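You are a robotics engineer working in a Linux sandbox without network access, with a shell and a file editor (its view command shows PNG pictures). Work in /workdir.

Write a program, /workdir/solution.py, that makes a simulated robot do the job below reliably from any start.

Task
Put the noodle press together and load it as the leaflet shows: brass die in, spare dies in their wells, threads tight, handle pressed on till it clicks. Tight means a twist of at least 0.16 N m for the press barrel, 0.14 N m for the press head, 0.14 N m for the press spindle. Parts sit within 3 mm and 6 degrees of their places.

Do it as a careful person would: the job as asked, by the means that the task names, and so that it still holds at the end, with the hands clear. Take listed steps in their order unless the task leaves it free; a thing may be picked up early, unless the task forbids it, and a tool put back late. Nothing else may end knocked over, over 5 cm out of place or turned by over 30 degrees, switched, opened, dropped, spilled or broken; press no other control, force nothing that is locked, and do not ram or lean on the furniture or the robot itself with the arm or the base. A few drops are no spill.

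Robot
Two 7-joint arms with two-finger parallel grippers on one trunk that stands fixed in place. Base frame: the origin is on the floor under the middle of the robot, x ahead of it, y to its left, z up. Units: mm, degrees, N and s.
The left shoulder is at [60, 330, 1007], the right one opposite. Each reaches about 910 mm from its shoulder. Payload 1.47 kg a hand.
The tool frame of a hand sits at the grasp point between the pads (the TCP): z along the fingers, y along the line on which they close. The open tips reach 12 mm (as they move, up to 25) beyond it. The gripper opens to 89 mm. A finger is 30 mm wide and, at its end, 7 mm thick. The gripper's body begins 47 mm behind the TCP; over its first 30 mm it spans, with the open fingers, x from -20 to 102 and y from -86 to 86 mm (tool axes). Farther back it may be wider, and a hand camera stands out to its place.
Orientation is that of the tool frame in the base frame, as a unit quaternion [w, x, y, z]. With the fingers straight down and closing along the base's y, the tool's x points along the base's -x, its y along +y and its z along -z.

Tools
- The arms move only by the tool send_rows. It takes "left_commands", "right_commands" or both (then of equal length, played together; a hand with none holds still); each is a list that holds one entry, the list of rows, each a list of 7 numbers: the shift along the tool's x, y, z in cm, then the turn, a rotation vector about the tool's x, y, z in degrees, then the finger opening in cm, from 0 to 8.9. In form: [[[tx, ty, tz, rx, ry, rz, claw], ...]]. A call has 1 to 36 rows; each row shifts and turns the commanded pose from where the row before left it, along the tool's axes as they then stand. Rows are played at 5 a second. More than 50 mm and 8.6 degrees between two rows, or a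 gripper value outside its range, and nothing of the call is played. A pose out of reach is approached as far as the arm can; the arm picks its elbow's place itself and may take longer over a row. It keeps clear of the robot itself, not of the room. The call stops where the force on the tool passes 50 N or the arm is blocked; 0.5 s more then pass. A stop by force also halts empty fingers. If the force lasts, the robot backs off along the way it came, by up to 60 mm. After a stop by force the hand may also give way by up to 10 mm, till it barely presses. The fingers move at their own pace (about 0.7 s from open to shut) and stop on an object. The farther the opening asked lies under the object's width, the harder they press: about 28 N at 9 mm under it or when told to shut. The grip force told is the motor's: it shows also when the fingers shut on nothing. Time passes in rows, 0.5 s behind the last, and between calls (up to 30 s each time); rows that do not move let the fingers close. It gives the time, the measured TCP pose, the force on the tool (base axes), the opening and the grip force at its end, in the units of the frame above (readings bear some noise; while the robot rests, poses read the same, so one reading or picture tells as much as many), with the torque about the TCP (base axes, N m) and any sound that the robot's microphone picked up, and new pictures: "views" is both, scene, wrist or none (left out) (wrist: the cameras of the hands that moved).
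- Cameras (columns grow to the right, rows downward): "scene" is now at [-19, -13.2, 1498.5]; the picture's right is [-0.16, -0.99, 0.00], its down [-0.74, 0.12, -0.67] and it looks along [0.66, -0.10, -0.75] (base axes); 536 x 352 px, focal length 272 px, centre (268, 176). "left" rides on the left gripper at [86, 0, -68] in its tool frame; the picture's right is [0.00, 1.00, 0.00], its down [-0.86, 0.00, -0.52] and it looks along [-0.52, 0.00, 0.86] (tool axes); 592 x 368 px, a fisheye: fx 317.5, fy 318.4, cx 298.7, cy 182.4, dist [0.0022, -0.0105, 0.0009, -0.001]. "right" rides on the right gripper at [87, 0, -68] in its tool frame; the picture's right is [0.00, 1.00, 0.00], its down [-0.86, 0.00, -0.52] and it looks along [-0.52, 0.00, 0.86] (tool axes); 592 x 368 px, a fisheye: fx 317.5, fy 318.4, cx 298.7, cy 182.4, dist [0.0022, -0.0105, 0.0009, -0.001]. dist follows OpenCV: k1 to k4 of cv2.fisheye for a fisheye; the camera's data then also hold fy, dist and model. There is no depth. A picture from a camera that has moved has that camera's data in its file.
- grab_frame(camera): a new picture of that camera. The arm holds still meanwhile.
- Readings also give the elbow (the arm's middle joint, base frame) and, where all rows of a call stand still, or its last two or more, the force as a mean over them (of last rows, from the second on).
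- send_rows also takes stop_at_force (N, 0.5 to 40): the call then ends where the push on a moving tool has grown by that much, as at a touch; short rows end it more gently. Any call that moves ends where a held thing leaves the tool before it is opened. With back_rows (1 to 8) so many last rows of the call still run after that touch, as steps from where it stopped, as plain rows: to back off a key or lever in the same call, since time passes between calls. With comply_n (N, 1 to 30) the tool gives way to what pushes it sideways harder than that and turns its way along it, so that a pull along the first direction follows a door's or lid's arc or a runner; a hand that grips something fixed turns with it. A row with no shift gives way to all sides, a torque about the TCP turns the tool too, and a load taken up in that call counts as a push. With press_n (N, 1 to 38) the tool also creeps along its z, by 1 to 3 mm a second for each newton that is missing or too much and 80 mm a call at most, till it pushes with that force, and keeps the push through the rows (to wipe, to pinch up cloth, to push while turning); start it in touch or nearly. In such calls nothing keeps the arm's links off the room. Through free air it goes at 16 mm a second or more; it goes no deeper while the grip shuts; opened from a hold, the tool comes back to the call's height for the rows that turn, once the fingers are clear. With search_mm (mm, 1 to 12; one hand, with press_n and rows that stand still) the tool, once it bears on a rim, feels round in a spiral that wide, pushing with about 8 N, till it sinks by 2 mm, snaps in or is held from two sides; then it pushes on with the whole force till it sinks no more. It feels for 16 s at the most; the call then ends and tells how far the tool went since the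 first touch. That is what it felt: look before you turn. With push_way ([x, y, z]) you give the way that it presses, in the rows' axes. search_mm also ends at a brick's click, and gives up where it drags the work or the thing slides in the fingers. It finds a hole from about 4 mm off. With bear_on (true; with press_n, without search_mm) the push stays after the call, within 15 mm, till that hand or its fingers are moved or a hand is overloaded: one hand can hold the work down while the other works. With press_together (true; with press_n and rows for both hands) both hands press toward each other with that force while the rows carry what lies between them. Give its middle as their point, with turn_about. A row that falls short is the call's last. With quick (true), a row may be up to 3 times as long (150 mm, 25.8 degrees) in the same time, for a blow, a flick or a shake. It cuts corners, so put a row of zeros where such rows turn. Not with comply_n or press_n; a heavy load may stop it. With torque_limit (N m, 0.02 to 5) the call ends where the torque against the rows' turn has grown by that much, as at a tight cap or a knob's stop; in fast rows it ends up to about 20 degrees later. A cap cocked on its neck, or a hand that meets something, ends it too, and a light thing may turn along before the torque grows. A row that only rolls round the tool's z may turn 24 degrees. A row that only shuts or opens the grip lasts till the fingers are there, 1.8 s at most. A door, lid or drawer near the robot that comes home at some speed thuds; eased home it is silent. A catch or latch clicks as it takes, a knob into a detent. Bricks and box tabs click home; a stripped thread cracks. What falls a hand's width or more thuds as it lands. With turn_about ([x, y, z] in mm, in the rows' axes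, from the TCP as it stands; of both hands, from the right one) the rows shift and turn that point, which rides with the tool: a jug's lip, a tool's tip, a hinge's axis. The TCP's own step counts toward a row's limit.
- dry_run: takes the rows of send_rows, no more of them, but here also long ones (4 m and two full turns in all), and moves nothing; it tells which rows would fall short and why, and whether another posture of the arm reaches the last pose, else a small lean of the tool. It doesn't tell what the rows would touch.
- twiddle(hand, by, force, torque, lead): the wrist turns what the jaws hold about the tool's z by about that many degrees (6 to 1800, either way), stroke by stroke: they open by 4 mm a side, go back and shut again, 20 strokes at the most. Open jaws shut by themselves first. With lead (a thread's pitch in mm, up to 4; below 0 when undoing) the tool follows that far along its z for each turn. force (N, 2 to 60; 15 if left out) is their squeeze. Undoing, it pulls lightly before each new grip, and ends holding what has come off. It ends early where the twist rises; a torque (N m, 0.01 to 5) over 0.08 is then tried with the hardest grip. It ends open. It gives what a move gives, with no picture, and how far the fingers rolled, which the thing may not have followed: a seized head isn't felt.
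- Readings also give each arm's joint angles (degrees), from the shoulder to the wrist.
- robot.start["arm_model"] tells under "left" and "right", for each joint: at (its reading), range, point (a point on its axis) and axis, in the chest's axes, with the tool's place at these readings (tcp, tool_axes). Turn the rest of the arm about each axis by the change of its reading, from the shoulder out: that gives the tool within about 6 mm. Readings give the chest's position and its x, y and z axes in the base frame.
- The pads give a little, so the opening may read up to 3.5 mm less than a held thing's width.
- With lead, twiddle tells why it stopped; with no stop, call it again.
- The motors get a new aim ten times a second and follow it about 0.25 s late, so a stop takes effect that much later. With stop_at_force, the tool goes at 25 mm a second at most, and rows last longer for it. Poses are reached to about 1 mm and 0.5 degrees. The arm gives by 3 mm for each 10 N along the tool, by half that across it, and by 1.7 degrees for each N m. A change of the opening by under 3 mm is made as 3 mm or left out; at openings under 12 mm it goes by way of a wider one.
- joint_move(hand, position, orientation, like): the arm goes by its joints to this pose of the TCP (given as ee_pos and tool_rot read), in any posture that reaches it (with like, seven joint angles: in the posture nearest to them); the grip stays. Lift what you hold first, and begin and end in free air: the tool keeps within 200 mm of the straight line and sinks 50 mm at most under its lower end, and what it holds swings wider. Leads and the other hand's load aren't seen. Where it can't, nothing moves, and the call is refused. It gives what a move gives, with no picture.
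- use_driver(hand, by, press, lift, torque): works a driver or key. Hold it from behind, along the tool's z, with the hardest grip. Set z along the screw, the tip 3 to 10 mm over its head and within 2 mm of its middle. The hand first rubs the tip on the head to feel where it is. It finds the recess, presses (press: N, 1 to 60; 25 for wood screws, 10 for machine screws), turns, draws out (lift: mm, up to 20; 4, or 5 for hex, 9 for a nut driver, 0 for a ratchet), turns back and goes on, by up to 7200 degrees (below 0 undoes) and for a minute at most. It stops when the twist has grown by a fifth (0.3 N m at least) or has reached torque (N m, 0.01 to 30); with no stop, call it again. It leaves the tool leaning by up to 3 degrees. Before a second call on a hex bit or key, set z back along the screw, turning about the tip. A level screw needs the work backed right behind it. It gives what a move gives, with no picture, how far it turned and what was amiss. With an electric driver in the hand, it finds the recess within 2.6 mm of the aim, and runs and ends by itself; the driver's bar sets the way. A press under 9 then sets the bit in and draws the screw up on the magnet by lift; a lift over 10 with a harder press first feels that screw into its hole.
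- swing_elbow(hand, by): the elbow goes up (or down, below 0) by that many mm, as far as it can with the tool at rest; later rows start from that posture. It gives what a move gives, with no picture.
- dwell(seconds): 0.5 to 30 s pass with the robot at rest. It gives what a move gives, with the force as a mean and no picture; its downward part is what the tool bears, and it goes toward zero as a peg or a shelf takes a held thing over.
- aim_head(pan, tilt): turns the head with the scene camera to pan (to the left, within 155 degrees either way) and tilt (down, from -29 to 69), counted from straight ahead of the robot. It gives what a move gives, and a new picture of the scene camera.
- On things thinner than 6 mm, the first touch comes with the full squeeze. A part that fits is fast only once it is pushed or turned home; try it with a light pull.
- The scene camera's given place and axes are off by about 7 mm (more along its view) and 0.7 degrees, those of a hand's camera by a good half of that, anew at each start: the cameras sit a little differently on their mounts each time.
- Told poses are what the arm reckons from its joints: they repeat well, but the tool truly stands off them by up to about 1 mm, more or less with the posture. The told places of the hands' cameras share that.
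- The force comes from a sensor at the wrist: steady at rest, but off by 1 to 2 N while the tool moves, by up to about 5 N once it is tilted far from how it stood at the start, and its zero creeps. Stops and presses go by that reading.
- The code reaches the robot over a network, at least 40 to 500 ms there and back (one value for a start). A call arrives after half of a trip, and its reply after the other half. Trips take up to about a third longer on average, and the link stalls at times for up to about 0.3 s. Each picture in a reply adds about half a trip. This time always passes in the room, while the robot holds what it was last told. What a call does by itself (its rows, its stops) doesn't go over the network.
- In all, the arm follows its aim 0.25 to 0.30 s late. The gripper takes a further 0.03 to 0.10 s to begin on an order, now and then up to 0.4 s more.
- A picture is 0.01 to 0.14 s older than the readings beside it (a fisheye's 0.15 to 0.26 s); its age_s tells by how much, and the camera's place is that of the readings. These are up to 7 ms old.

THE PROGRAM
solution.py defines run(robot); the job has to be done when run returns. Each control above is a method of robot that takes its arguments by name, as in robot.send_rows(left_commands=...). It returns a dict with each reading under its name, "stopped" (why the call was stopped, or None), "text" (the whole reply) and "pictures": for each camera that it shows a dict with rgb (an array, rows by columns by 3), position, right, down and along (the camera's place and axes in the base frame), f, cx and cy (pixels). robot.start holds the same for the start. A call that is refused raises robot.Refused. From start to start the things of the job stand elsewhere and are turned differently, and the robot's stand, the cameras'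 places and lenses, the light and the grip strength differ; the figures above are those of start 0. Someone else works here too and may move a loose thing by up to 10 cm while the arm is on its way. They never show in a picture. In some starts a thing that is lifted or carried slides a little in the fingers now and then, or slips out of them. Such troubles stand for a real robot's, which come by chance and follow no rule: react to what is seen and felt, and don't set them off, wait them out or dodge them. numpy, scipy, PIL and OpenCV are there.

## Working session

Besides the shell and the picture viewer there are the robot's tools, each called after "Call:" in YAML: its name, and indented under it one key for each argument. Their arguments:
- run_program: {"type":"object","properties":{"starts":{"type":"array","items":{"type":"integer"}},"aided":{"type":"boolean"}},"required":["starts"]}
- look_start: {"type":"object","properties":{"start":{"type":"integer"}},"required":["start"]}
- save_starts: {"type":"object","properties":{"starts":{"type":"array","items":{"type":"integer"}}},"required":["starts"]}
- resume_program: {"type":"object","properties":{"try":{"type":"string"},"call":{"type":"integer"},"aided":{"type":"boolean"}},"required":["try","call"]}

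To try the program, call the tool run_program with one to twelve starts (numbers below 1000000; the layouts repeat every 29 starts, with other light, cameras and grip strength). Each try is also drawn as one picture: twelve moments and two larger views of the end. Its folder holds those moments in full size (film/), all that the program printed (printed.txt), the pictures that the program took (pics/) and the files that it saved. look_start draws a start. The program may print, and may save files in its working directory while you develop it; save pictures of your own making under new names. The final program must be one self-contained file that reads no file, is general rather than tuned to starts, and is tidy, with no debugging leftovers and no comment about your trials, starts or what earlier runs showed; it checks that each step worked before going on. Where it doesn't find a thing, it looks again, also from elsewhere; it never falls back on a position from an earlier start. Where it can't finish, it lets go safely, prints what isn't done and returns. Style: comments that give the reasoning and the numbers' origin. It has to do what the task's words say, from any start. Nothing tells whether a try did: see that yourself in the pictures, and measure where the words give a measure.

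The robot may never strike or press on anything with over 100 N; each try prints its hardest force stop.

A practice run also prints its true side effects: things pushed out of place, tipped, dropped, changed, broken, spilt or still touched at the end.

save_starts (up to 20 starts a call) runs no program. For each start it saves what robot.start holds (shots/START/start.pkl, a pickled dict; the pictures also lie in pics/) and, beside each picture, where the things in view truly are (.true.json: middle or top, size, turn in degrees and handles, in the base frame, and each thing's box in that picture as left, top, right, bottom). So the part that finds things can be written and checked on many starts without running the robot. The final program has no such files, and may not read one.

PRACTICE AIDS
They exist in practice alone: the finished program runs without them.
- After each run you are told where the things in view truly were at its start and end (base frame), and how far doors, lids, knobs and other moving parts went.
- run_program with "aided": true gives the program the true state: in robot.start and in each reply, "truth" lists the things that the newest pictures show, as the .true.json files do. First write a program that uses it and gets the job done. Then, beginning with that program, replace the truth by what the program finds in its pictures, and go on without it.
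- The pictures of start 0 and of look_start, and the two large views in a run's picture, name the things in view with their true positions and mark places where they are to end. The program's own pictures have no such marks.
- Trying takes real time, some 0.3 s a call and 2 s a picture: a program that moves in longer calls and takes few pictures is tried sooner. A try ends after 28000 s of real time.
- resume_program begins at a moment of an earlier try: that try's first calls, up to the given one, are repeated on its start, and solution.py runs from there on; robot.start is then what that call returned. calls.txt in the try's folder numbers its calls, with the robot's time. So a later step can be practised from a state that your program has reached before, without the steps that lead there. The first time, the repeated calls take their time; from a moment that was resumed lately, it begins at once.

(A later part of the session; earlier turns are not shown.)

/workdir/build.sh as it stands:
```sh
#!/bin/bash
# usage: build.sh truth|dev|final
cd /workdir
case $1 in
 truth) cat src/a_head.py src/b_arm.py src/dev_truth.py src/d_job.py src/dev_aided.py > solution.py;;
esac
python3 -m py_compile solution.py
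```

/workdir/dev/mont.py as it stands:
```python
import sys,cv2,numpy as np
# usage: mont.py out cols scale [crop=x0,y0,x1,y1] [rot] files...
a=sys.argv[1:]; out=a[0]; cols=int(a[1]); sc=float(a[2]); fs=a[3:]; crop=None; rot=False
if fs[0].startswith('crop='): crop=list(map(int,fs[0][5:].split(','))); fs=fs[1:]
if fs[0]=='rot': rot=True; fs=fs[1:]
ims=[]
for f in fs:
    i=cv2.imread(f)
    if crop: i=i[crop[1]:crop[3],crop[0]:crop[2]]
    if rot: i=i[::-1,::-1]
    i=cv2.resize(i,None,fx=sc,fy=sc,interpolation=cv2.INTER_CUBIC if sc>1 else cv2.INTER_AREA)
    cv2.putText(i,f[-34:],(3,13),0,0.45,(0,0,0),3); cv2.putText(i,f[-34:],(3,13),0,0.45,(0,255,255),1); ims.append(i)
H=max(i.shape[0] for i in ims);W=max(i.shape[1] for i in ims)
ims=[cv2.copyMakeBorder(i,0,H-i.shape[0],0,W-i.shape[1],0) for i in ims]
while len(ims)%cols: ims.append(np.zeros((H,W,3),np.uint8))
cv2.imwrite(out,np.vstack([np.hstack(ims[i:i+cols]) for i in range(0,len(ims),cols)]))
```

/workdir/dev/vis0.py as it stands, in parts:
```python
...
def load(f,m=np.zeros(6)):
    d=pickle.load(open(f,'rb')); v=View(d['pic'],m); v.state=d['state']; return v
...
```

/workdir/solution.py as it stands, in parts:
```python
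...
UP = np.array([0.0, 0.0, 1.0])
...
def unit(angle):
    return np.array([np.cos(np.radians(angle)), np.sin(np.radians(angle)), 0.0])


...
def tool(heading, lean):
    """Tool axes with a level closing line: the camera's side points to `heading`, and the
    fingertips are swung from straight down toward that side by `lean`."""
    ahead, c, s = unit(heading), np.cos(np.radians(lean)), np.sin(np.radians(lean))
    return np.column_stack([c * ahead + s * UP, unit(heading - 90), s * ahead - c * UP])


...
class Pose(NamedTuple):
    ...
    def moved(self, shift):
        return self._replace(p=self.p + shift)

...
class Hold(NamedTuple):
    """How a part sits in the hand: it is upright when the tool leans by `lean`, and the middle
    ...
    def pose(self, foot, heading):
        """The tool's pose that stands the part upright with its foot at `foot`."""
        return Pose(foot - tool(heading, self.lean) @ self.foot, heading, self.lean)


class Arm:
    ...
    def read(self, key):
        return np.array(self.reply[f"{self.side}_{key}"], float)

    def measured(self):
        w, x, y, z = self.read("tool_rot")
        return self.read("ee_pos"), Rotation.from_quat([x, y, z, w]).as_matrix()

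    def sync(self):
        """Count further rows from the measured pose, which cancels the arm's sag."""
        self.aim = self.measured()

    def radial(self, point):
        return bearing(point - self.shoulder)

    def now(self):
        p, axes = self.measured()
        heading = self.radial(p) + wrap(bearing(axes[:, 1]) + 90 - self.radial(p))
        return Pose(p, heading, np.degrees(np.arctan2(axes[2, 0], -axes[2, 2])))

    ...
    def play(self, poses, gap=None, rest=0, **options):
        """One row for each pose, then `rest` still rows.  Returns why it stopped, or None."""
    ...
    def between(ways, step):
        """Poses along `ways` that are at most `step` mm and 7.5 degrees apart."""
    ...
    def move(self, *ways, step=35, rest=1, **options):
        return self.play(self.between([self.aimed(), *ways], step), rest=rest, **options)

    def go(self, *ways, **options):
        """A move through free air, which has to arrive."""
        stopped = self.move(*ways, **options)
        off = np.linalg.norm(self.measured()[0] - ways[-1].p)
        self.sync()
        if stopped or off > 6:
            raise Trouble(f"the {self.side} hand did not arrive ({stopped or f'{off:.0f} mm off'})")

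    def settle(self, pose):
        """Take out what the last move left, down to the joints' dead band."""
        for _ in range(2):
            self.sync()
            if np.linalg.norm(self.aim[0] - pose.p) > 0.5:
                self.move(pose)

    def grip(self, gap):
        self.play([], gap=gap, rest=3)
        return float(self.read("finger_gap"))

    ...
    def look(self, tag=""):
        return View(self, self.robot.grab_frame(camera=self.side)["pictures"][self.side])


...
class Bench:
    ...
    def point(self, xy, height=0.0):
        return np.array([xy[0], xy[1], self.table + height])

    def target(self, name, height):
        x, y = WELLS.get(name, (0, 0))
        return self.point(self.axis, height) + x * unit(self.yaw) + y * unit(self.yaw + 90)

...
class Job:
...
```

```bash
cd /workdir/runs; for r in 016_start0 017_start0 018_start0 019_start25 020_start25 021_start25 022_start25 023_start25 024_start25; do echo "== $r"; ls $r | tr '\n' ' ' | cut -c1-150; echo; tail -14 $r/printed.txt | cut -c1-175; done; tail -5 016_start25/printed.txt | cut -c1-200
```

```text
== 016_start0
calls.txt film film.png pics printed.txt solution.py v001_l_survey.pkl v001_l_survey.png v002_l_survey.pkl v002_l_survey.png v003_l_survey.pkl v003_l_

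  File "solution.py", line 722, in run
    Job(robot).work()
    ~~~~~~~~~~~~~~~^^
  File "solution.py", line 712, in work
    step(name)
    ~~~~^^^^^^
  File "solution.py", line 608, in set_in
    plan = self.pick(name)
  File "solution.py", line 567, in pick
    arm.go(pose.moved(max(rise[2], HOLDER[1] + 10 if name == "spindle" else 0) * UP), step=8, rest=2)
    ~~~~~~^^^^^^^^^^^^^^^^^^^^^^^^^^^^^^^^^^^^^^^^^^^^^^^^^^^^^^^^^^^^^^^^^^^^^^^^^^^^^^^^^^^^^^^^^^^
  File "solution.py", line 219, in go
    raise Trouble(f"the {self.side} hand did not arrive ({stopped or f'{off:.0f} mm off'})")
<run_path>.Trouble: the left hand did not arrive (stopped in row 5 (left hand): the held thing left the tool; the commanded pose is now the measured one)
== 017_start0
calls.txt film film.png pics printed.txt solution.py v001_l_x_brass_die.pkl v001_l_x_brass_die.png v002_l_x_brass_die.pkl v002_l_x_brass_die.png v003_

up brass die t76 l h-21 l16 d[-0.16 -0.19  0.45] F[-0.4  0.2 -0.6] Tz0.02 g0.0/20.6 798.6  
   v008_l_x_brass_die TRUE [633.0, 116.0, 744.0] yaw -110.0 tilt 0 [735.0, 753.0] true-believed [  9.79   7.06 -30.8 ]
up brass die t77 l h-21 l16 d[-0.12 -0.01  0.44] F[-0.3  0.2 -0.6] Tz0.02 g0.0/19.9 801.6  
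   v009_l_x_brass_die TRUE [633.0, 116.0, 744.0] yaw -110.0 tilt 0 [735.0, 753.0] true-believed [  9.79   6.86 -33.8 ]
up brass die t78 l h-21 l16 d[0.62 0.07 0.34] F[-0.2  0.  -0.7] Tz0.04 g0.0/20.3 804.5  
   v010_l_x_brass_die TRUE [633.0, 116.0, 744.0] yaw -110.0 tilt 0 [735.0, 753.0] true-believed [  9.09   6.76 -36.7 ]
up brass die t79 l h-21 l16 d[0.36 0.16 0.23] F[-0.4  0.1 -0.4] Tz0.04 g0.0/20.8 807.4  
   v011_l_x_brass_die TRUE [633.0, 116.0, 744.0] yaw -110.0 tilt 0 [735.0, 753.0] true-believed [  9.39   6.66 -39.6 ]
up brass die t80 l h-21 l16 d[0.11 0.44 0.12] F[-0.3  0.1 -0.7] Tz0.02 g0.0/20.5 810.3  
   v012_l_x_brass_die TRUE [633.0, 116.0, 744.0] yaw -110.0 tilt 0 [735.0, 753.0] true-believed [  9.69   6.36 -42.5 ]
up brass die t80 l h-21 l16 d[0.05 0.53 0.21] F[-0.3  0.  -0.6] Tz0.03 g0.0/20.5 813.4  
   v013_l_x_brass_die TRUE [633.0, 116.0, 744.0] yaw -110.0 tilt 0 [735.0, 753.0] true-believed [  9.79   6.26 -45.6 ]
up brass die t81 l h-21 l16 d[0.09 0.31 0.4 ] F[-0.3  0.2 -0.4] Tz0.03 g0.0/20.3 816.6  
   v014_l_x_brass_die TRUE [633.0, 116.0, 744.0] yaw -110.0 tilt 0 [735.0, 753.0] true-believed [  9.79   6.46 -48.8 ]
== 018_start0
calls.txt film film.png pics printed.txt solution.py v001_l_x_brass_die.pkl v001_l_x_brass_die.png v002_l_x_brass_die.pkl v002_l_x_brass_die.png v003_

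grip brass die t110 l h-20 l16 d[ 0.   0.1 -0.1] F[-0.3  0.3 -0.6] Tz0.04 g45.6/28.3 0  
up brass die t112 l h-21 l16 d[-0.48 -0.22  0.25] F[-0.4  0.1 -2.9] Tz0.02 g45.6/28.1  
   v010_l_x_brass_die TRUE [626.0, 108.0, 772.0] yaw -115.0 tilt 0 [763.0, 781.0] true-believed [0.59 0.28 0.72]
   v011_l_x_brass_die TRUE [626.0, 108.0, 765.0] yaw -115.0 tilt 0 [756.0, 774.0] true-believed [0.29 0.38 0.82]
   v012_l_x_brass_die TRUE [626.0, 108.0, 744.0] yaw -115.0 tilt 0 [735.0, 753.0] 
grip brass die t126 l h-21 l16 d[ 0.25 -0.31  0.09] F[-0.3  0.4 -0.7] Tz0.01 g45.6/27.6 0  
up brass die t128 l h-21 l16 d[0.21 0.07 0.66] F[-0.6  0.3 -2.8] Tz0.02 g45.6/27.4  
   v013_l_x_brass_die TRUE [626.0, 109.0, 771.0] yaw -116.0 tilt 0 [762.0, 780.0] true-believed [-0.17  0.89 -0.68]
   v014_l_x_brass_die TRUE [626.0, 108.0, 764.0] yaw -116.0 tilt 0 [755.0, 773.0] true-believed [ 0.28  0.2  -0.09]
   v015_l_x_brass_die TRUE [627.0, 109.0, 744.0] yaw -116.0 tilt 0 [735.0, 753.0] 
grip brass die t141 l h-21 l16 d[-0.1  0.1  0.4] F[ 0.  -0.3 -0.5] Tz0.02 g45.6/27.5 0  
up brass die t142 l h-21 l16 d[-0.31  0.64 -0.19] F[-0.5  0.1 -2.7] Tz0.03 g45.6/28.0  
   v016_l_x_brass_die TRUE [627.0, 110.0, 770.0] yaw -116.0 tilt 0 [761.0, 779.0] true-believed [ 0.48  0.41 -0.77]
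   v017_l_x_brass_die TRUE [626.0, 110.0, 763.0] yaw -116.0 tilt 0 [754.0, 772.0] true-believed [-0.42  0.56 -0.47]
== 019_start25
calls.txt film film.png pics printed.txt solution.py v001_r_x_spindle.pkl v001_r_x_spindle.png v002_r_x_spindle.pkl v002_r_x_spindle.png v003_r_x_spin

   v010_r_x_spindle TRUE [731.0, -244.0, 960.0] yaw -56.0 tilt 1 [922.0, 998.0] true-believed [-0.14 -0.2  -2.17]
row spindle t412 r h34 l13 d[-0.6  -0.48  0.4 ] F[ 0.3  0.  -0.4] Tz0.0 g21.6/27.9 [ 723.  -212.   997.1]  
   v011_r_x_spindle TRUE [724.0, -212.0, 962.0] yaw -49.0 tilt 1 [924.0, 1000.0] true-believed [ 0.56 -0.38 -2.37]
row spindle t413 r h41 l13 d[-0.09 -0.24  1.08] F[-0.3 -0.3 -0.2] Tz0.0 g21.6/27.9 [ 715.3 -181.   997.8]  
   v012_r_x_spindle TRUE [716.0, -182.0, 962.0] yaw -42.0 tilt 1 [924.0, 1001.0] true-believed [ 0.27 -1.22 -3.07]
row spindle t414 r h49 l13 d[-0.83  0.28  0.93] F[-0.3  0.2 -0.1] Tz-0.02 g21.6/27.4 [ 706.3 -149.8  997.7]  
   v013_r_x_spindle TRUE [707.0, -150.0, 963.0] yaw -34.0 tilt 1 [924.0, 1001.0] true-believed [ 0.33 -0.48 -1.97]
row spindle t415 r h56 l13 d[-0.69 -0.58  0.57] F[-0.1  0.1 -0.5] Tz-0.01 g21.6/27.8 [ 698.2 -119.9  997.3]  
   v014_r_x_spindle TRUE [699.0, -120.0, 962.0] yaw -27.0 tilt 1 [924.0, 1000.0] true-believed [ 0.44 -0.54 -2.57]
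row spindle t416 r h63 l13 d[-0.77 -1.04  0.26] F[-0.1 -0.5 -1.1] Tz0.0 g21.6/28.2 [689.9 -89.6 997. ]  
   v015_r_x_spindle TRUE [690.0, -90.0, 962.0] yaw -19.0 tilt 1 [924.0, 1000.0] true-believed [-0.22 -0.93 -2.27]
   v016_r_x_spindle TRUE [691.0, -90.0, 962.0] yaw -20.0 tilt 1 [924.0, 1001.0] true-believed [ 0.58 -1.03 -2.77]
   v017_r_x_spindle TRUE [691.0, -90.0, 962.0] yaw -20.0 tilt 1 [924.0, 1001.0] true-believed [ 0.58 -1.03 -2.77]
   v018_r_x_spindle TRUE [691.0, -90.0, 962.0] yaw -20.0 tilt 1 [924.0, 1001.0] true-believed [ 0.58 -1.03 -2.77]
== 020_start25
calls.txt film film.png pics printed.txt solution.py v001_r_x_spindle.pkl v001_r_x_spindle.png 

row spindle t405 r h63 l13 d[-0.64 -0.12  0.25] F[-0.1  0.1 -0.9] Tz-0.01 g22.0/27.8 [690.  -88.7 997. ]  
   v001_r_x_spindle TRUE [691.0, -89.0, 964.0] yaw -24.0 tilt 1 [926.0, 1002.0] true-believed [ 0.67 -0.69 -0.27]
Traceback (most recent call last):
  File "solution.py", line 788, in run
    r=robot.grab_frame(camera="scene"); print(r['t'],[(t['centre'],t['tilt']) for t in r['truth'] if 'spin' in t['name']]); a.look("x spindle")
                                              ~^^^^^
KeyError: 't'
== 021_start25
calls.txt film film.png pics printed.txt solution.py v001_r_x_spindle.pkl v001_r_x_spindle.png 

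lap spindle t404 r h55 l13 d[0. 0. 0.] F[-0.4  0.2  0.3] Tz-0.01 g0.0/22.6 0 stopped in row 13 (right hand): the held thing left the tool; the comm thud, thud, thud
   v001_r_x_spindle TRUE [120.0, -663.0, 106.0] yaw -88.0 tilt 39 [67.0, 145.0] true-believed [-579.64 -537.88 -858.37]
== 022_start25
calls.txt film film.png pics printed.txt solution.py v001_r_x_spindle.pkl v001_r_x_spindle.png v002_r_x_spindle.pkl v002_r_x_spindle.png v003_r_x_spin

lap spindle t437 r h-3 l13 d[-0.62 -0.14 -0.55] F[-0.2 -0.6 -0.5] Tz0.02 g21.6/27.8 5  
   v008_r_x_spindle TRUE [765.0, -366.0, 821.0] yaw -89.0 tilt 1 [783.0, 859.0] true-believed [ 0.3  -1.1   0.14]
lap spindle t441 r h63 l13 d[0.15 0.54 0.03] F[ 0.   0.1 -0.5] Tz-0.01 g21.6/28.0 6  
   v009_r_x_spindle TRUE [691.0, -89.0, 964.0] yaw -22.0 tilt 1 [926.0, 1002.0] true-believed [-0.11 -1.43 -0.09]
lap spindle t444 r h-3 l13 d[-0.45 -0.   -0.09] F[-0.1 -0.1 -0.4] Tz-0.01 g21.6/28.4 7  
   v010_r_x_spindle TRUE [765.0, -366.0, 820.0] yaw -87.0 tilt 0 [782.0, 858.0] true-believed [ 0.02 -1.19 -1.28]
lap spindle t448 r h63 l13 d[ 0.37 -0.01 -0.38] F[ 0.2 -0.4 -0.5] Tz0.01 g21.6/27.2 8  
   v011_r_x_spindle TRUE [691.0, -89.0, 962.0] yaw -21.0 tilt 0 [924.0, 1000.0] true-believed [-0.37 -0.59 -1.56]
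lap spindle t452 r h-3 l13 d[ 0.16 -0.28 -0.52] F[-0.4 -0.4 -0.2] Tz0.01 g21.6/27.5 9  
   v012_r_x_spindle TRUE [765.0, -366.0, 820.0] yaw -87.0 tilt 0 [782.0, 858.0] true-believed [-0.5  -0.82 -0.87]
lap spindle t456 r h63 l13 d[ 0.15  0.18 -0.32] F[ 0.1  0.  -0.6] Tz0.0 g21.6/28.1 10  
   v013_r_x_spindle TRUE [691.0, -89.0, 962.0] yaw -21.0 tilt 0 [924.0, 1000.0] true-believed [-0.19 -0.9  -1.67]
lap spindle t459 r h-3 l13 d[-0.86  0.03 -0.53] F[-0.6 -0.6  0. ] Tz0.03 g21.6/28.1 11  
   v014_r_x_spindle TRUE [764.0, -366.0, 820.0] yaw -87.0 tilt 0 [781.0, 858.0] true-believed [-0.33 -1.28 -0.85]
== 023_start25
calls.txt film film.png pics printed.txt solution.py v001_r_x_spindle.pkl v001_r_x_spindle.png v002_r_x_spindle.pkl v002_r_x_spindle.png v003_r_x_spin

Hold(name='spindle', lean=13, foot=array([-15.56,   0.  ,  69.  ]))
back spindle t404 r h-3 l13 d[0. 0. 0.] F[-0.5 -0.4 -0.3] Tz0.01 g22.0/27.8 stopped in row 13 (right hand): the force on the tool changed by as mu 
   v001_r_x_spindle TRUE [765.0, -365.0, 773.0] yaw -88.0 tilt 0 [735.0, 811.0] true-believed [ -0.15  -0.16 -15.17]
grip spindle t411 r h-3 l13 d[-0.46  0.27 -0.45] F[ 0.  -0.2  0.5] Tz0.0 g21.6/27.8  
   v002_r_x_spindle TRUE [765.0, -366.0, 773.0] yaw -88.0 tilt 1 [735.0, 811.0] true-believed [ 0.47 -0.87  0.43]
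lap spindle t417 r h63 l13 d[-0.73  0.37 -0.05] F[-0.1 -0.4 -0.5] Tz-0.01 g21.6/28.0 0  
   v003_r_x_spindle TRUE [690.0, -89.0, 964.0] yaw -22.0 tilt 0 [926.0, 1002.0] true-believed [-0.08 -1.21  0.03]
lap spindle t421 r h-3 l13 d[ 0.38 -0.47 -0.15] F[-0.1 -0.3 -0.3] Tz0.0 g21.6/27.6 1  
   v004_r_x_spindle TRUE [765.0, -367.0, 821.0] yaw -88.0 tilt 0 [783.0, 859.0] true-believed [ 0.04 -1.33  0.53]
lap spindle t424 r h51 l13 d[0. 0. 0.] F[0.1 0.4 0.3] Tz0.01 g0.0/22.4 2 stopped in row 12 (right hand): the held thing left the tool; the comm thud
   v005_r_x_spindle TRUE [690.0, -123.0, 761.0] yaw 136.0 tilt 95 [745.0, 777.0] true-believed [ -14.51   16.8  -203.57]
== 024_start25
calls.txt film film.png pics printed.txt solution.py v001_r_x_spindle.pkl v001_r_x_spindle.png v002_r_x_spindle.pkl v002_r_x_spindle.png 

VARIANT -3 35 13
   v001_r_x_spindle TRUE [764.0, -366.0, 773.0] yaw -87.0 tilt 2 [735.0, 811.0] true-believed [-1.19 -0.26 -0.06]
lap spindle t416 r h54 l13 d[0. 0. 0.] F[0.1 0.  0.6] Tz0.0 g0.0/22.6 0 stopped in row 16 (right hand): the held thing left the tool; the comm thud
   v002_r_x_spindle TRUE [632.0, -107.0, 751.0] yaw -64.0 tilt 102 [730.0, 772.0] true-believed [ -68.73   18.47 -211.86]
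    return arm.go(*ways, gap=gap, rest=2)
           ~~~~~~^^^^^^^^^^^^^^^^^^^^^^^^
  File "solution.py", line 219, in go
    raise Trouble(f"the {self.side} hand did not arrive ({stopped or f'{off:.0f} mm off'})")
<run_path>.Trouble: the right hand did not arrive (stopped in row 8 (right hand): the held thing left the tool; the commanded pose is now the measured one)
```

```bash
cd /workdir/dev; python3 mont.py /tmp/m.png 3 0.75 ../runs/025_start0/v07[0-2]*.png ../runs/025_start21/v04[1-3]*.png ../runs/025_start25/v06[3-5]*.png
```

```text
(no output)
```

View /tmp/m.png

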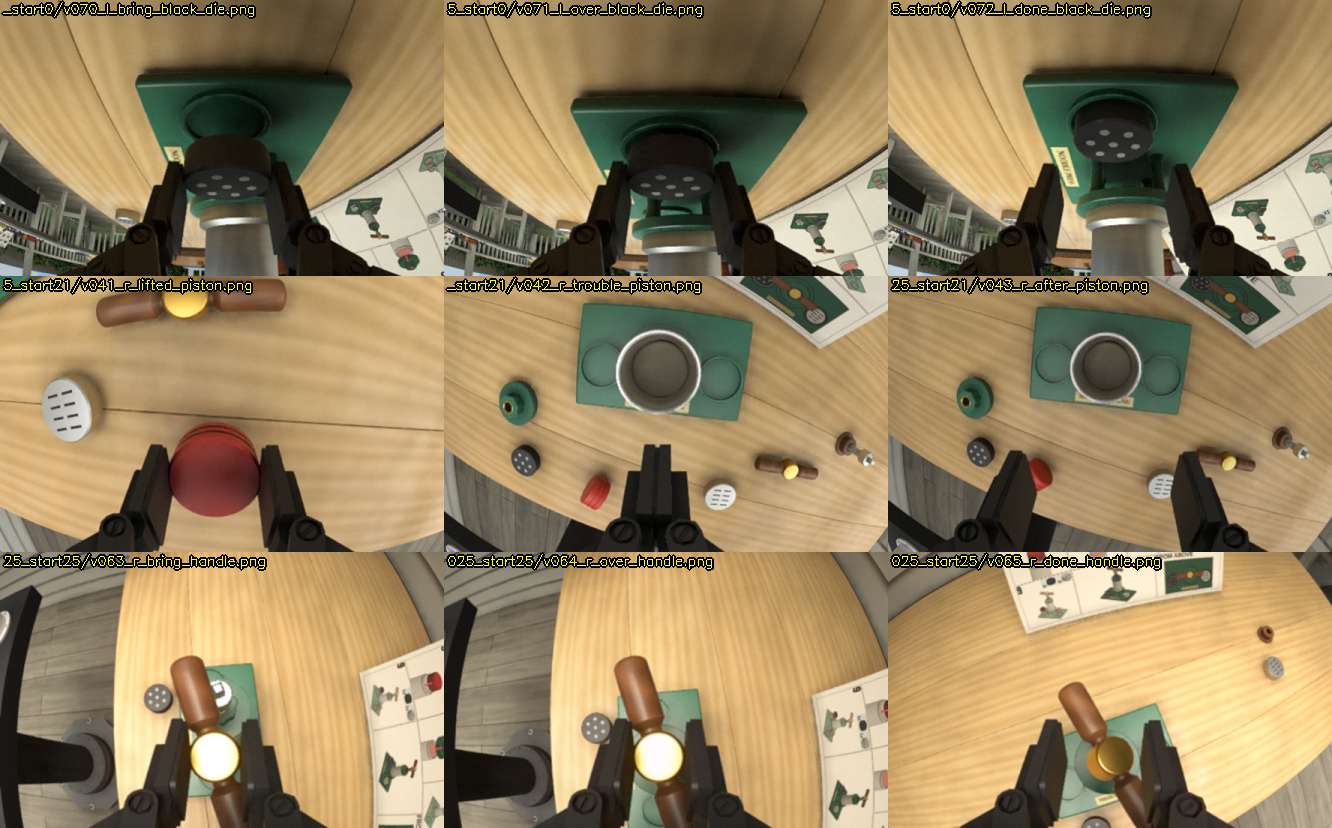

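```bash
cd /workdir; cat > src/dev_ex1.py <<'E'
def run(robot):
    j = Job(robot); a = j.arms[1]; b=j.bench; n="spindle"; a.gap=0
    a.hold=Hold(n,13,np.array([-15.56,0,69.])); b.axis=np.array([711,-48.]); spot=b.point((765,-365.7))
    for X0,LOW,LEAN,GAP in VAR:
        a.move(a.hold.pose(spot+40*UP,-3)); a.sync(); a.move(a.hold.pose(spot-3*UP,-3),step=3,stop_at_force=4); a.grip(36); a.sync()
        h=Hold(n,LEAN,np.array([X0,0,25])-(LOW+(15+X0)*np.sin(np.radians(LEAN)))*tool(0,LEAN)[2]); pose=h.pose(spot,-3)
        a.move(pose,step=5); a.settle(pose); a.grip(GAP); a.hold=h; print("VARIANT",X0,LOW,LEAN,GAP,a.read("finger_force"),end=": "); a.go(pose.moved(48*UP),step=8)
        put=a.radial(b.target(n,0))+40
        start=a.now(); goal=a.hold.pose(b.target(n,191),put).moved(-45*unit(put)); up=start._replace(p=np.r_[start.p[:2],goal.p[2]])
        for k in range(3):
            for ways in ([start,up,goal],[goal,up,start]):
                s=a.play(a.between(ways,[35,33,38][k]),rest=2)
                if s: break
            v=a.look("x spindle"); t=v.truth.get(n); p,ax=a.measured()
            print(k, t and np.round(ax.T@(np.array(t["centre"])-p)-h.foot-38*tool(0,LEAN)[2],1), t and t["tilt"], end=" | ")
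            if s: print(a.reply["t"], a.now(), s[:60], t and t["centre"]); return
        print()
VAR=[(0,48,13,0),(0,43,13,0),(0,48,25,0),(0,48,13,19),(4.4,48,13,0),(-4.4,48,13,0)]
E
./build.sh truth; cat src/dev_ex1.py >> solution.py
```

```text
(no output)
```

Call:
resume_program:
  try: "016_start25"
  call: 247
  aided: true

```text
start 25: the program ran to its end; ended at 418 s after 9 calls; force stops 0; side effects: none; picture: runs/026_start25/film.png
truly, at the start (base frame, mm): noodle press stand middle [711.0, -49.0, 765.0], turned -93.0 degrees; brass die middle [552.0, -11.0, 744.0], turned -87.0 degrees; dough roll middle [689.0, -251.0, 757.0], turned -85.0 degrees; press piston middle [531.0, -358.0, 747.0], turned -113.0 degrees; silver die middle [692.0, -330.0, 744.0], turned -78.0 degrees; black die middle [565.0, 88.0, 744.0], turned -90.0 degrees; press barrel middle [704.0, 286.0, 780.0], turned -116.0 degrees; press head middle [787.0, 134.0, 751.0], turned -68.0 degrees; press spindle middle [765.0, -365.0, 773.0], turned -90.0 degrees; press handle middle [858.0, -142.0, 745.0], turned -82.0 degrees
truly, at the end (base frame, mm): noodle press stand middle [711.0, -48.0, 765.0], turned -93.0 degrees; silver die middle [692.0, -330.0, 744.0], turned -78.0 degrees; black die middle [565.0, 88.0, 744.0], turned -90.0 degrees; press barrel middle [711.0, -48.0, 832.0], turned -100.0 degrees; press head middle [711.0, -48.0, 885.0], turned -116.0 degrees; press spindle middle [733.0, -476.0, 751.0], turned 29.0 degrees; press handle middle [858.0, -142.0, 745.0], turned -82.0 degrees; leaflet middle [1006.0, -120.0, 868.0], turned -94.0 degrees; potted basil middle [1090.0, -620.0, 841.0], turned 180.0 degrees
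VARIANT 0 48 13 0 27.9: 0 [-65.7 107.2 197.4] 83 | 417.6 Pose(p=array([ 759. , -365.4,  991.7]), heading=np.float64(-2.6591738932829294), lean=np.float64(12.757506828448658)) stopped in row 10 (right hand): the held thing left the tool [739.0, -472.0, 747.0]
```

```bash
cd /workdir; python3 - <<'E'
import pickle
d=pickle.load(open('runs/025_start21/v043_r_after_piston.pkl','rb')); print(d['truth']['piston']); print(d['truth']['stand']); print(d['pic'])
d=pickle.load(open('runs/026_start25/v001_r_x_spindle.pkl','rb')); print(d['truth']['spindle'])
s=pickle.load(open('shots/0/start.pkl','rb')); print(s['arm_model']['right']['range'])
E
cat dev/plan_test.py; ls shots | wc -l; ls runs/025_start0/
```

```text
{'name': 'press piston', 'centre': [577.0, -9.0, 758.0], 'size': [46.0, 46.0, 24.0], 'yaw': -125.0, 'tilt': 90, 'foot_top_z': [730.0, 785.0]}
{'name': 'noodle press stand', 'centre': [765.0, -48.0, 765.0], 'size': [204.0, 124.0, 60.0], 'yaw': -75.0, 'tilt': 0, 'foot_top_z': [735.0, 795.0]}
{'position': array([ 781.6,  -41.6, 1057. ]), 'right': array([ 0.3675, -0.93  , -0.0027]), 'down': array([-0.8973, -0.3553,  0.2621]), 'along': array([-0.2447, -0.0939, -0.965 ]), 'f': 317.5, 'cx': 298.7, 'cy': 182.4, 'fy': 318.4, 'dist': array([ 0.0022, -0.0105,  0.0009, -0.001 ]), 'model': 'fisheye', 'age_s': 0.185}
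{'name': 'press spindle', 'centre': [739.0, -472.0, 747.0], 'size': [22.0, 22.0, 76.0], 'yaw': 35.0, 'tilt': 83, 'foot_top_z': [728.0, 766.0]}
[[-175.0, 175.0], [-116.0, 118.0], [-175.0, 175.0], [-3.0, 181.0], [-175.0, 175.0], [-95.0, 178.0], [-175.0, 175.0]]
import sys,pickle,time; sys.path.insert(0,'/workdir')
from solution import *
L=pickle.load(open('/workdir/dev/layouts.pkl','rb'))
class R: pass
for i in range(29):
    r=R(); r.start=pickle.load(open(f'/workdir/shots/{i}/start.pkl','rb'))
    JOB.clear(); TRUE.clear(); j=Job(r); TRUE.update({SHORT.get(k,k):v for k,v in L[i].items()}); j.eyes.scan([])
    out=[]; t0=time.time()
    for n in PARTS:
        try:
            p=j.plan(n); rad=p.arm.radial(j.bench.point(j.bench.loose[n]))
            out.append(f"{n[:3]} {p.arm.side[0]}{p.hold.lean:+d} {p.take-rad:+4.0f} {p.sweep or round(p.put-p.arm.radial(j.bench.target(n,0)))}"+(f" o{p.opening:.0f}" if n=='handle' else ''))
        except Trouble as e: out.append(n+' FAIL')
        del j.bench.loose[n]; j.bench.done.append(n)
    print(i,' | '.join(out),round(time.time()-t0,1))
print(j.arms[0].shoulder,j.arms[1].shoulder)
29
calls.txt
film
film.png
log.txt
pics
printed.txt
solution.py
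v001_l_survey.pkl
v001_l_survey.png
v002_l_survey.pkl
v002_l_survey.png
v003_l_survey.pkl
v003_l_survey.png
v004_r_survey.pkl
v004_r_survey.png
v005_r_survey.pkl
v005_r_survey.png
v006_r_survey.pkl
v006_r_survey.png
v007_r_calibrate.pkl
v007_r_calibrate.png
v008_r_calibrate.pkl
v008_r_calibrate.png
v009_r_calibrate.pkl
v009_r_calibrate.png
v010_r_calibrate.pkl
v010_r_calibrate.png
v011_r_calibrate.pkl
v011_r_calibrate.png
v012_l_calibrate.pkl
v012_l_calibrate.png
v013_l_calibrate.pkl
v013_l_calibrate.png
v014_l_calibrate.pkl
v014_l_calibrate.png
v015_l_calibrate.pkl
v015_l_calibrate.png
v016_l_calibrate.pkl
v016_l_calibrate.png
v017_l_find_brass_die.pkl
v017_l_find_brass_die.png
v018_l_hover_brass_die.pkl
v018_l_hover_brass_die.png
v019_l_gripped_brass_die.pkl
v019_l_gripped_brass_die.png
v020_l_lifted_brass_die.pkl
v020_l_lifted_brass_die.png
v021_l_bring_brass_die.pkl
v021_l_bring_brass_die.png
v022_l_over_brass_die.pkl
v022_l_over_brass_die.png
v023_l_done_brass_die.pkl
v023_l_done_brass_die.png
v024_l_find_barrel.pkl
v024_l_find_barrel.png
v025_l_hover_barrel.pkl
v025_l_hover_barrel.png
v026_l_gripped_barrel.pkl
v026_l_gripped_barrel.png
v027_l_lifted_barrel.pkl
v027_l_lifted_barrel.png
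v028_l_bring_barrel.pkl
v028_l_bring_barrel.png
v029_l_over_barrel.pkl
v029_l_over_barrel.png
v030_l_done_barrel.pkl
v030_l_done_barrel.png
v031_r_find_dough.pkl
v031_r_find_dough.png
v032_r_hover_dough.pkl
v032_r_hover_dough.png
v033_r_gripped_dough.pkl
v033_r_gripped_dough.png
v034_r_lifted_dough.pkl
v034_r_lifted_dough.png
v035_r_bring_dough.pkl
v035_r_bring_dough.png
v036_r_over_dough.pkl
v036_r_over_dough.png
v037_r_done_dough.pkl
v037_r_done_dough.png
v038_r_find_piston.pkl
v038_r_find_piston.png
v039_r_hover_piston.pkl
v039_r_hover_piston.png
v040_r_gripped_piston.pkl
v040_r_gripped_piston.png
v041_r_lifted_piston.pkl
v041_r_lifted_piston.png
v042_r_bring_piston.pkl
v042_r_bring_piston.png
v043_r_over_piston.pkl
v043_r_over_piston.png
v044_r_done_piston.pkl
v044_r_done_piston.png
v045_l_find_head.pkl
v045_l_find_head.png
v046_l_hover_head.pkl
v046_l_hover_head.png
v047_l_gripped_head.pkl
v047_l_gripped_head.png
v048_l_lifted_head.pkl
v048_l_lifted_head.png
v049_l_bring_head.pkl
v049_l_bring_head.png
v050_l_over_head.pkl
v050_l_over_head.png
v051_l_done_head.pkl
v051_l_done_head.png
v052_r_find_spindle.pkl
v052_r_find_spindle.png
v053_r_hover_spindle.pkl
v053_r_hover_spindle.png
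v054_r_gripped_spindle.pkl
v054_r_gripped_spindle.png
v055_r_lifted_spindle.pkl
v055_r_lifted_spindle.png
v056_r_bring_spindle.pkl
v056_r_bring_spindle.png
v057_r_over_spindle.pkl
v057_r_over_spindle.png
v058_r_done_spindle.pkl
v058_r_done_spindle.png
v059_r_find_handle.pkl
v059_r_find_handle.png
v060_r_hover_handle.pkl
v060_r_hover_handle.png
v061_r_gripped_handle.pkl
v061_r_gripped_handle.png
v062_r_lifted_handle.pkl
v062_r_lifted_handle.png
v063_r_bring_handle.pkl
v063_r_bring_handle.png
v064_r_over_handle.pkl
v064_r_over_handle.png
v065_r_done_handle.pkl
v065_r_done_handle.png
v066_l_find_black_die.pkl
v066_l_find_black_die.png
v067_l_hover_black_die.pkl
v067_l_hover_black_die.png
v068_l_gripped_black_die.pkl
v068_l_gripped_black_die.png
v069_l_lifted_black_die.pkl
v069_l_lifted_black_die.png
v070_l_bring_black_die.pkl
v070_l_bring_black_die.png
v071_l_over_black_die.pkl
v071_l_over_black_die.png
v072_l_done_black_die.pkl
v072_l_done_black_die.png
v073_l_trouble_silver_die.pkl
v073_l_trouble_silver_die.png
v074_l_after_silver_die.pkl
v074_l_after_silver_die.png
v075_r_find_silver_die.pkl
v075_r_find_silver_die.png
v076_r_hover_silver_die.pkl
v076_r_hover_silver_die.png
v077_r_gripped_silver_die.pkl
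v077_r_gripped_silver_die.png
v078_r_lifted_silver_die.pkl
v078_r_lifted_silver_die.png
v079_r_trouble_silver_die.pkl
v079_r_trouble_silver_die.png
```

```bash
cd /workdir/dev; python3 mont.py /tmp/m.png 3 0.75 ../runs/025_start18/v00[1-9]*.png ../runs/025_start18/v01[0-2]*.png
```

```text
(no output)
```

View /tmp/m.png

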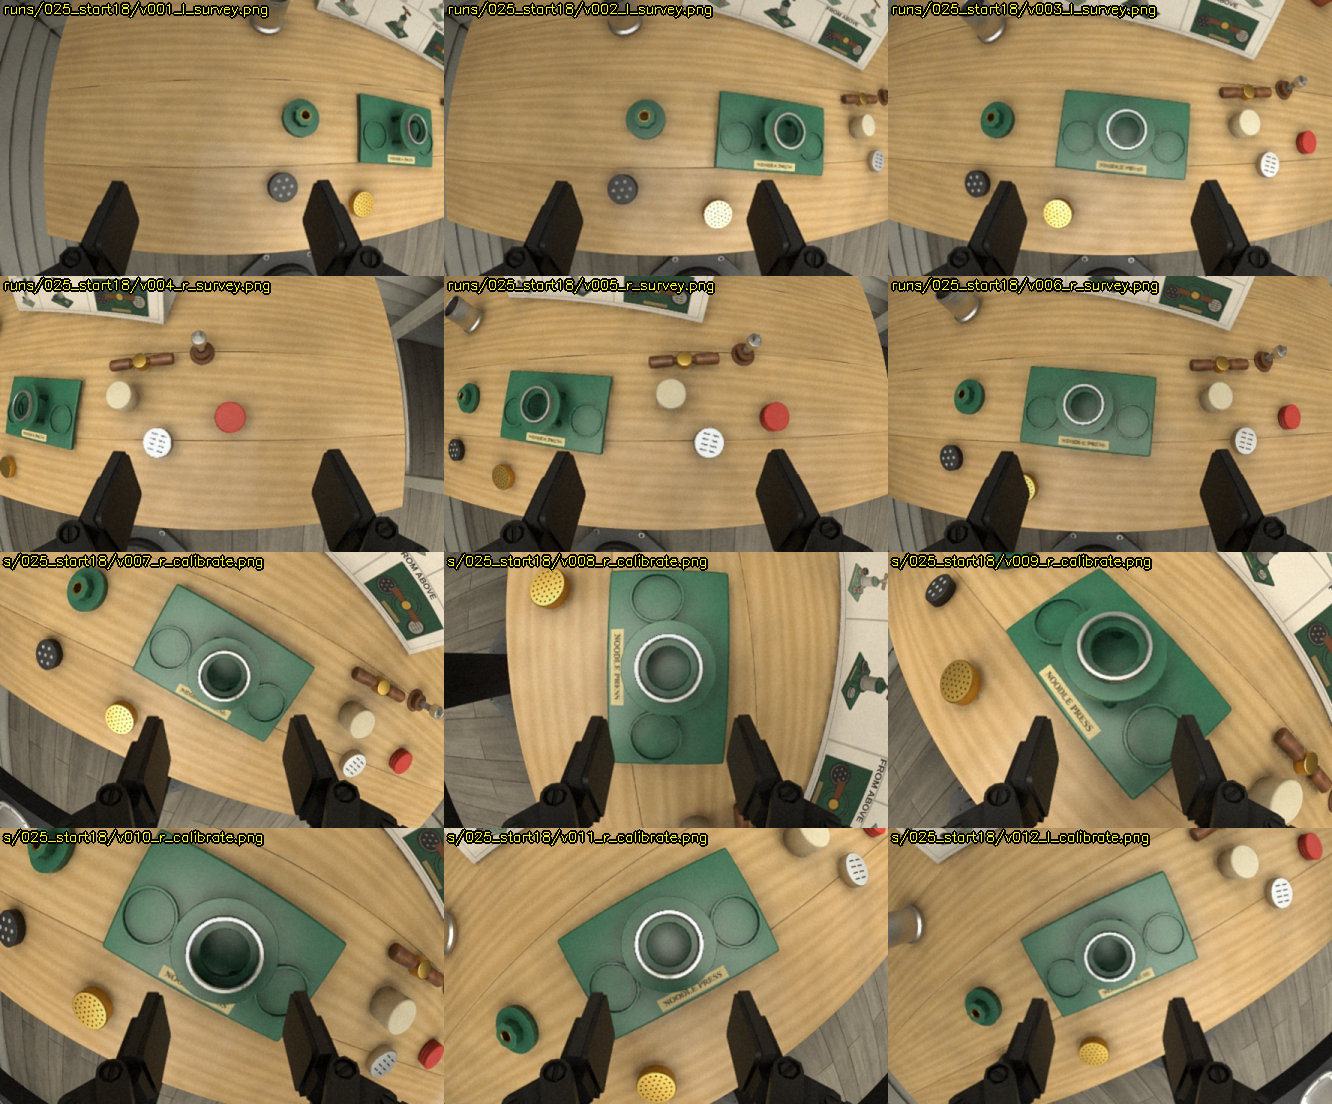

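```bash
cd /workdir/dev; R=../runs/025_start0; python3 mont.py /tmp/m.png 4 0.75 crop=70,0,530,368 $R/v*hover_brass*.png $R/v*bring_brass*.png $R/v*over_brass*.png $R/v*done_brass*.png  $R/v*hover_barrel*.png $R/v*bring_barrel*.png $R/v*_over_barrel*.png $R/v*done_barrel*.png $R/v*hover_dough*.png $R/v*bring_dough*.png $R/v*_over_dough*.png $R/v*done_dough*.png 2>&1 | tail -2;  python3 mont.py /tmp/m2.png 4 0.75 crop=70,0,530,368 $(for n in piston head spindle handle; do ls $R/v*hover_$n*.png $R/v*bring_$n*.png $R/v*_over_$n*.png $R/v*done_$n*.png; done); cat mont.py
```

```text
import sys,cv2,numpy as np
# usage: mont.py out cols scale [crop=x0,y0,x1,y1] [rot] files...
a=sys.argv[1:]; out=a[0]; cols=int(a[1]); sc=float(a[2]); fs=a[3:]; crop=None; rot=False
if fs[0].startswith('crop='): crop=list(map(int,fs[0][5:].split(','))); fs=fs[1:]
if fs[0]=='rot': rot=True; fs=fs[1:]
ims=[]
for f in fs:
    i=cv2.imread(f)
    if crop: i=i[crop[1]:crop[3],crop[0]:crop[2]]
    if rot: i=i[::-1,::-1]
    i=cv2.resize(i,None,fx=sc,fy=sc,interpolation=cv2.INTER_CUBIC if sc>1 else cv2.INTER_AREA)
    cv2.putText(i,f[-34:],(3,13),0,0.45,(0,0,0),3); cv2.putText(i,f[-34:],(3,13),0,0.45,(0,255,255),1); ims.append(i)
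H=max(i.shape[0] for i in ims);W=max(i.shape[1] for i in ims)
ims=[cv2.copyMakeBorder(i,0,H-i.shape[0],0,W-i.shape[1],0) for i in ims]
while len(ims)%cols: ims.append(np.zeros((H,W,3),np.uint8))
cv2.imwrite(out,np.vstack([np.hstack(ims[i:i+cols]) for i in range(0,len(ims),cols)]))
```

View /tmp/m.png

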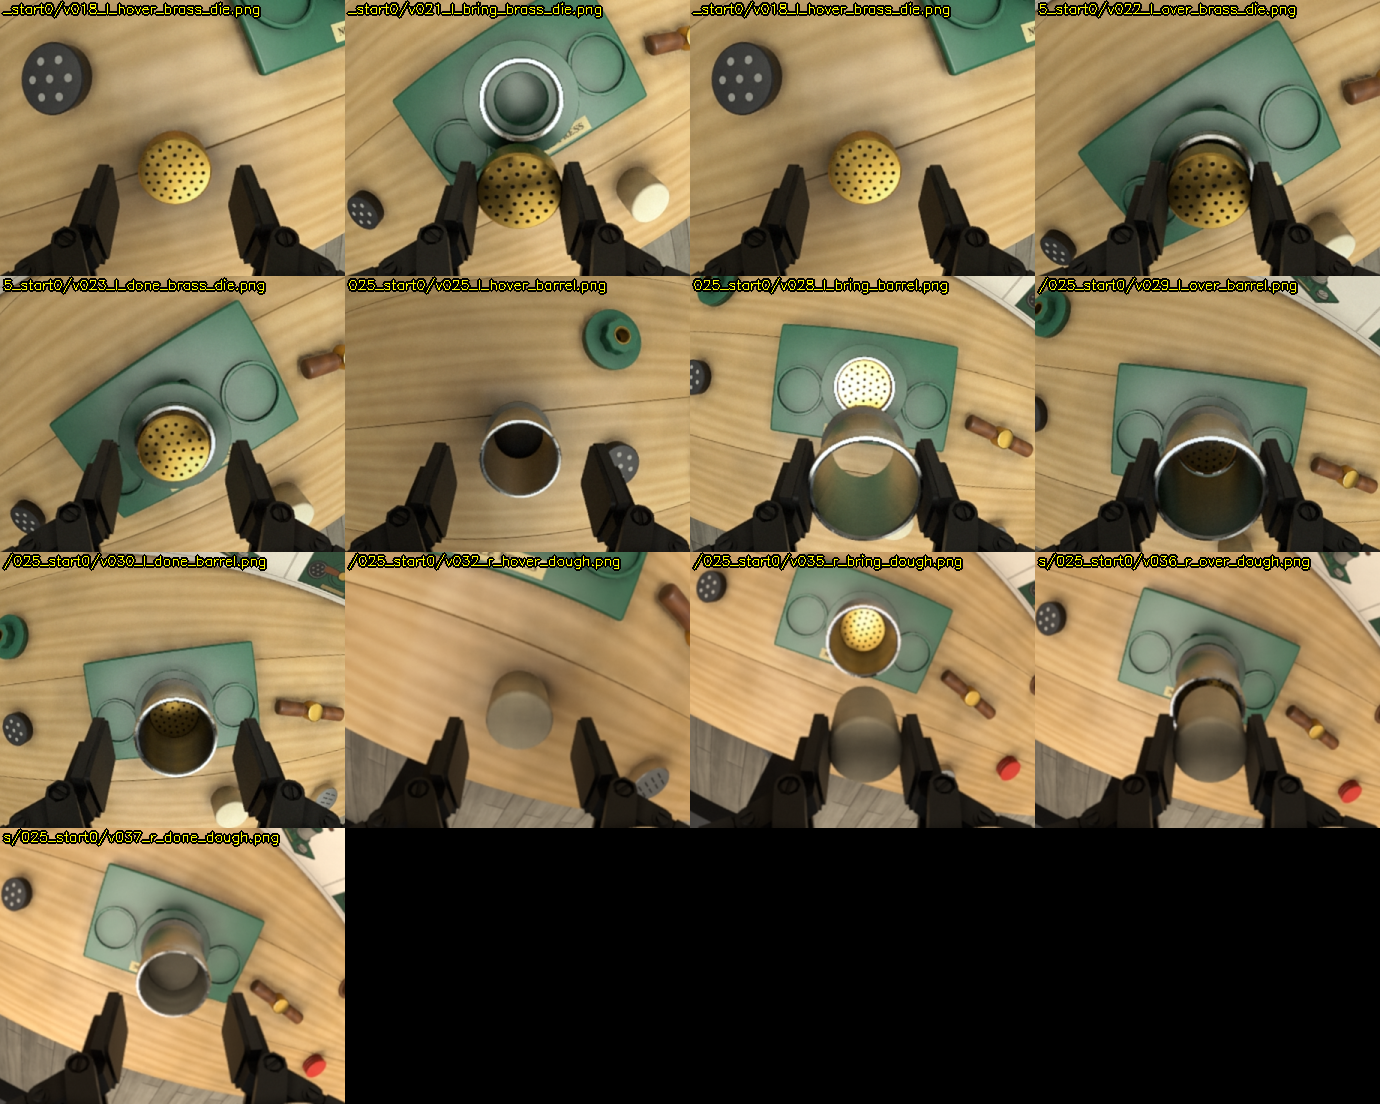

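View /tmp/m2.png

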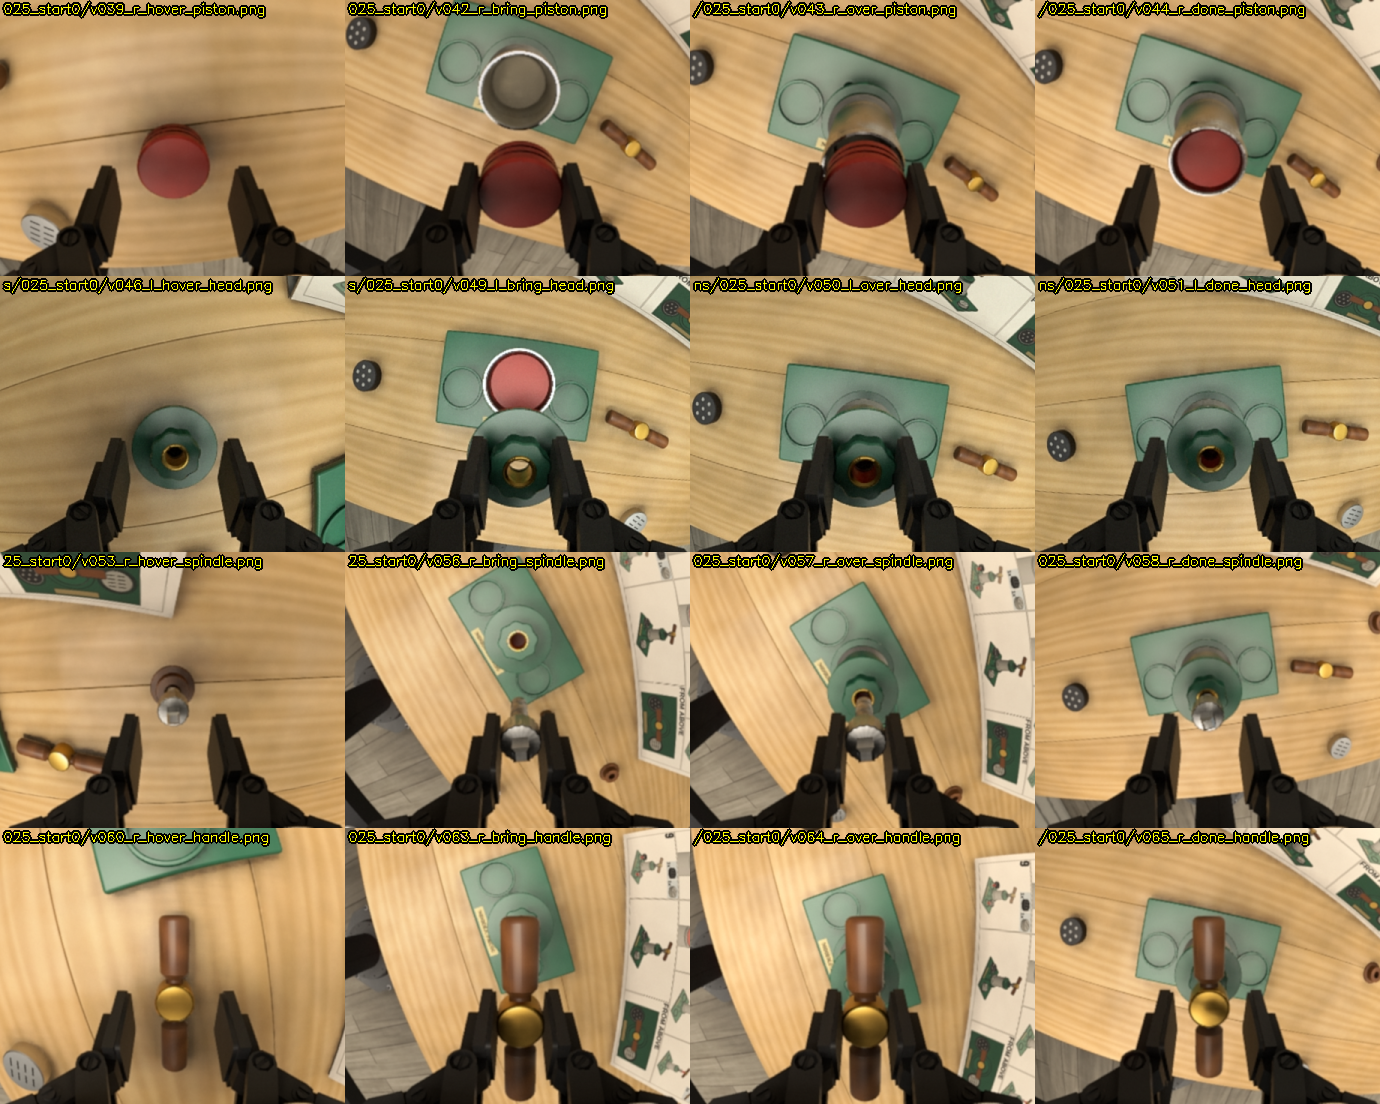

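```bash
cd /workdir; ls runs/005_start24 runs/006_start24 runs/00[789]_start24 runs/01[0-5]_start24 | grep -v -E "pkl|calls|film|printed|solution|pics" | tr '\n' ' '; cd dev; python3 mont.py /tmp/m.png 2 1.15 ../runs/005_start24/st_side.png ../runs/025_start0/v072*.png ../runs/026_start25/v001*.png ../runs/023_start25/v005*.png
```

```text
runs/005_start24: ba_side.png fing0.png fing22.png fing36.png fing46.png fing56.png fing70.png fing89.png he_side.png he_top.png sp_side.png st_side.png st_side1.png st_top0.png st_top1.png st_top2.png  runs/006_start24: cal0.png cal1.png cal2.png cal3.png cal4.png cal5.png cal6.png cal7.png cal8.png do0.png do1.png ha0.png ha1.png hand_x.png hand_x89.png hand_y.png pi0.png pi1.png scene.png si0.png si1.png sp0.png sp1.png sur0.png sur1.png  runs/007_start24: barrel_done.png barrel_held.png barrel_in.png barrel_over.png barrel_pre.png barrel_t0.png barrel_t1.png barrel_t2.png barrel_t3.png barrel_t4.png barrel_t5.png barrel_t6.png barrel_t7.png barrel_t8.png brass_done.png brass_held.png brass_in.png brass_over.png brass_pre.png s0.png  runs/008_start24: x.png  runs/009_start24: dough_done.png dough_held.png dough_in.png dough_over.png head_done.png head_held.png head_in.png head_over.png head_pre.png head_t0.png head_t1.png head_t2.png head_t3.png head_t4.png head_t5.png head_t6.png head_t7.png head_t8.png head_t9.png piston_done.png piston_held.png piston_in.png piston_over.png piston_pre.png x.png  runs/010_start24: dough_done.png dough_held.png dough_in.png dough_over.png dough_pre.png head_done.png head_held.png head_in.png head_over.png head_pre.png piston_done.png piston_held.png piston_in.png piston_over.png piston_pre.png spindle_done.png spindle_held.png spindle_in.png spindle_over.png spindle_pre.png x.png  runs/011_start24: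 handle_held.png handle_over_wrong.png handle_pre.png x.png  runs/012_start24: handle_done.png handle_held.png handle_in_right.png handle_in_wrong.png handle_over_right.png handle_over_wrong.png handle_pre.png handle_pushed.png x.png  runs/013_start24: x.png  runs/014_start24: x.png  runs/015_start24: back60.png front0.png front60.png front89.png side60.png 
```

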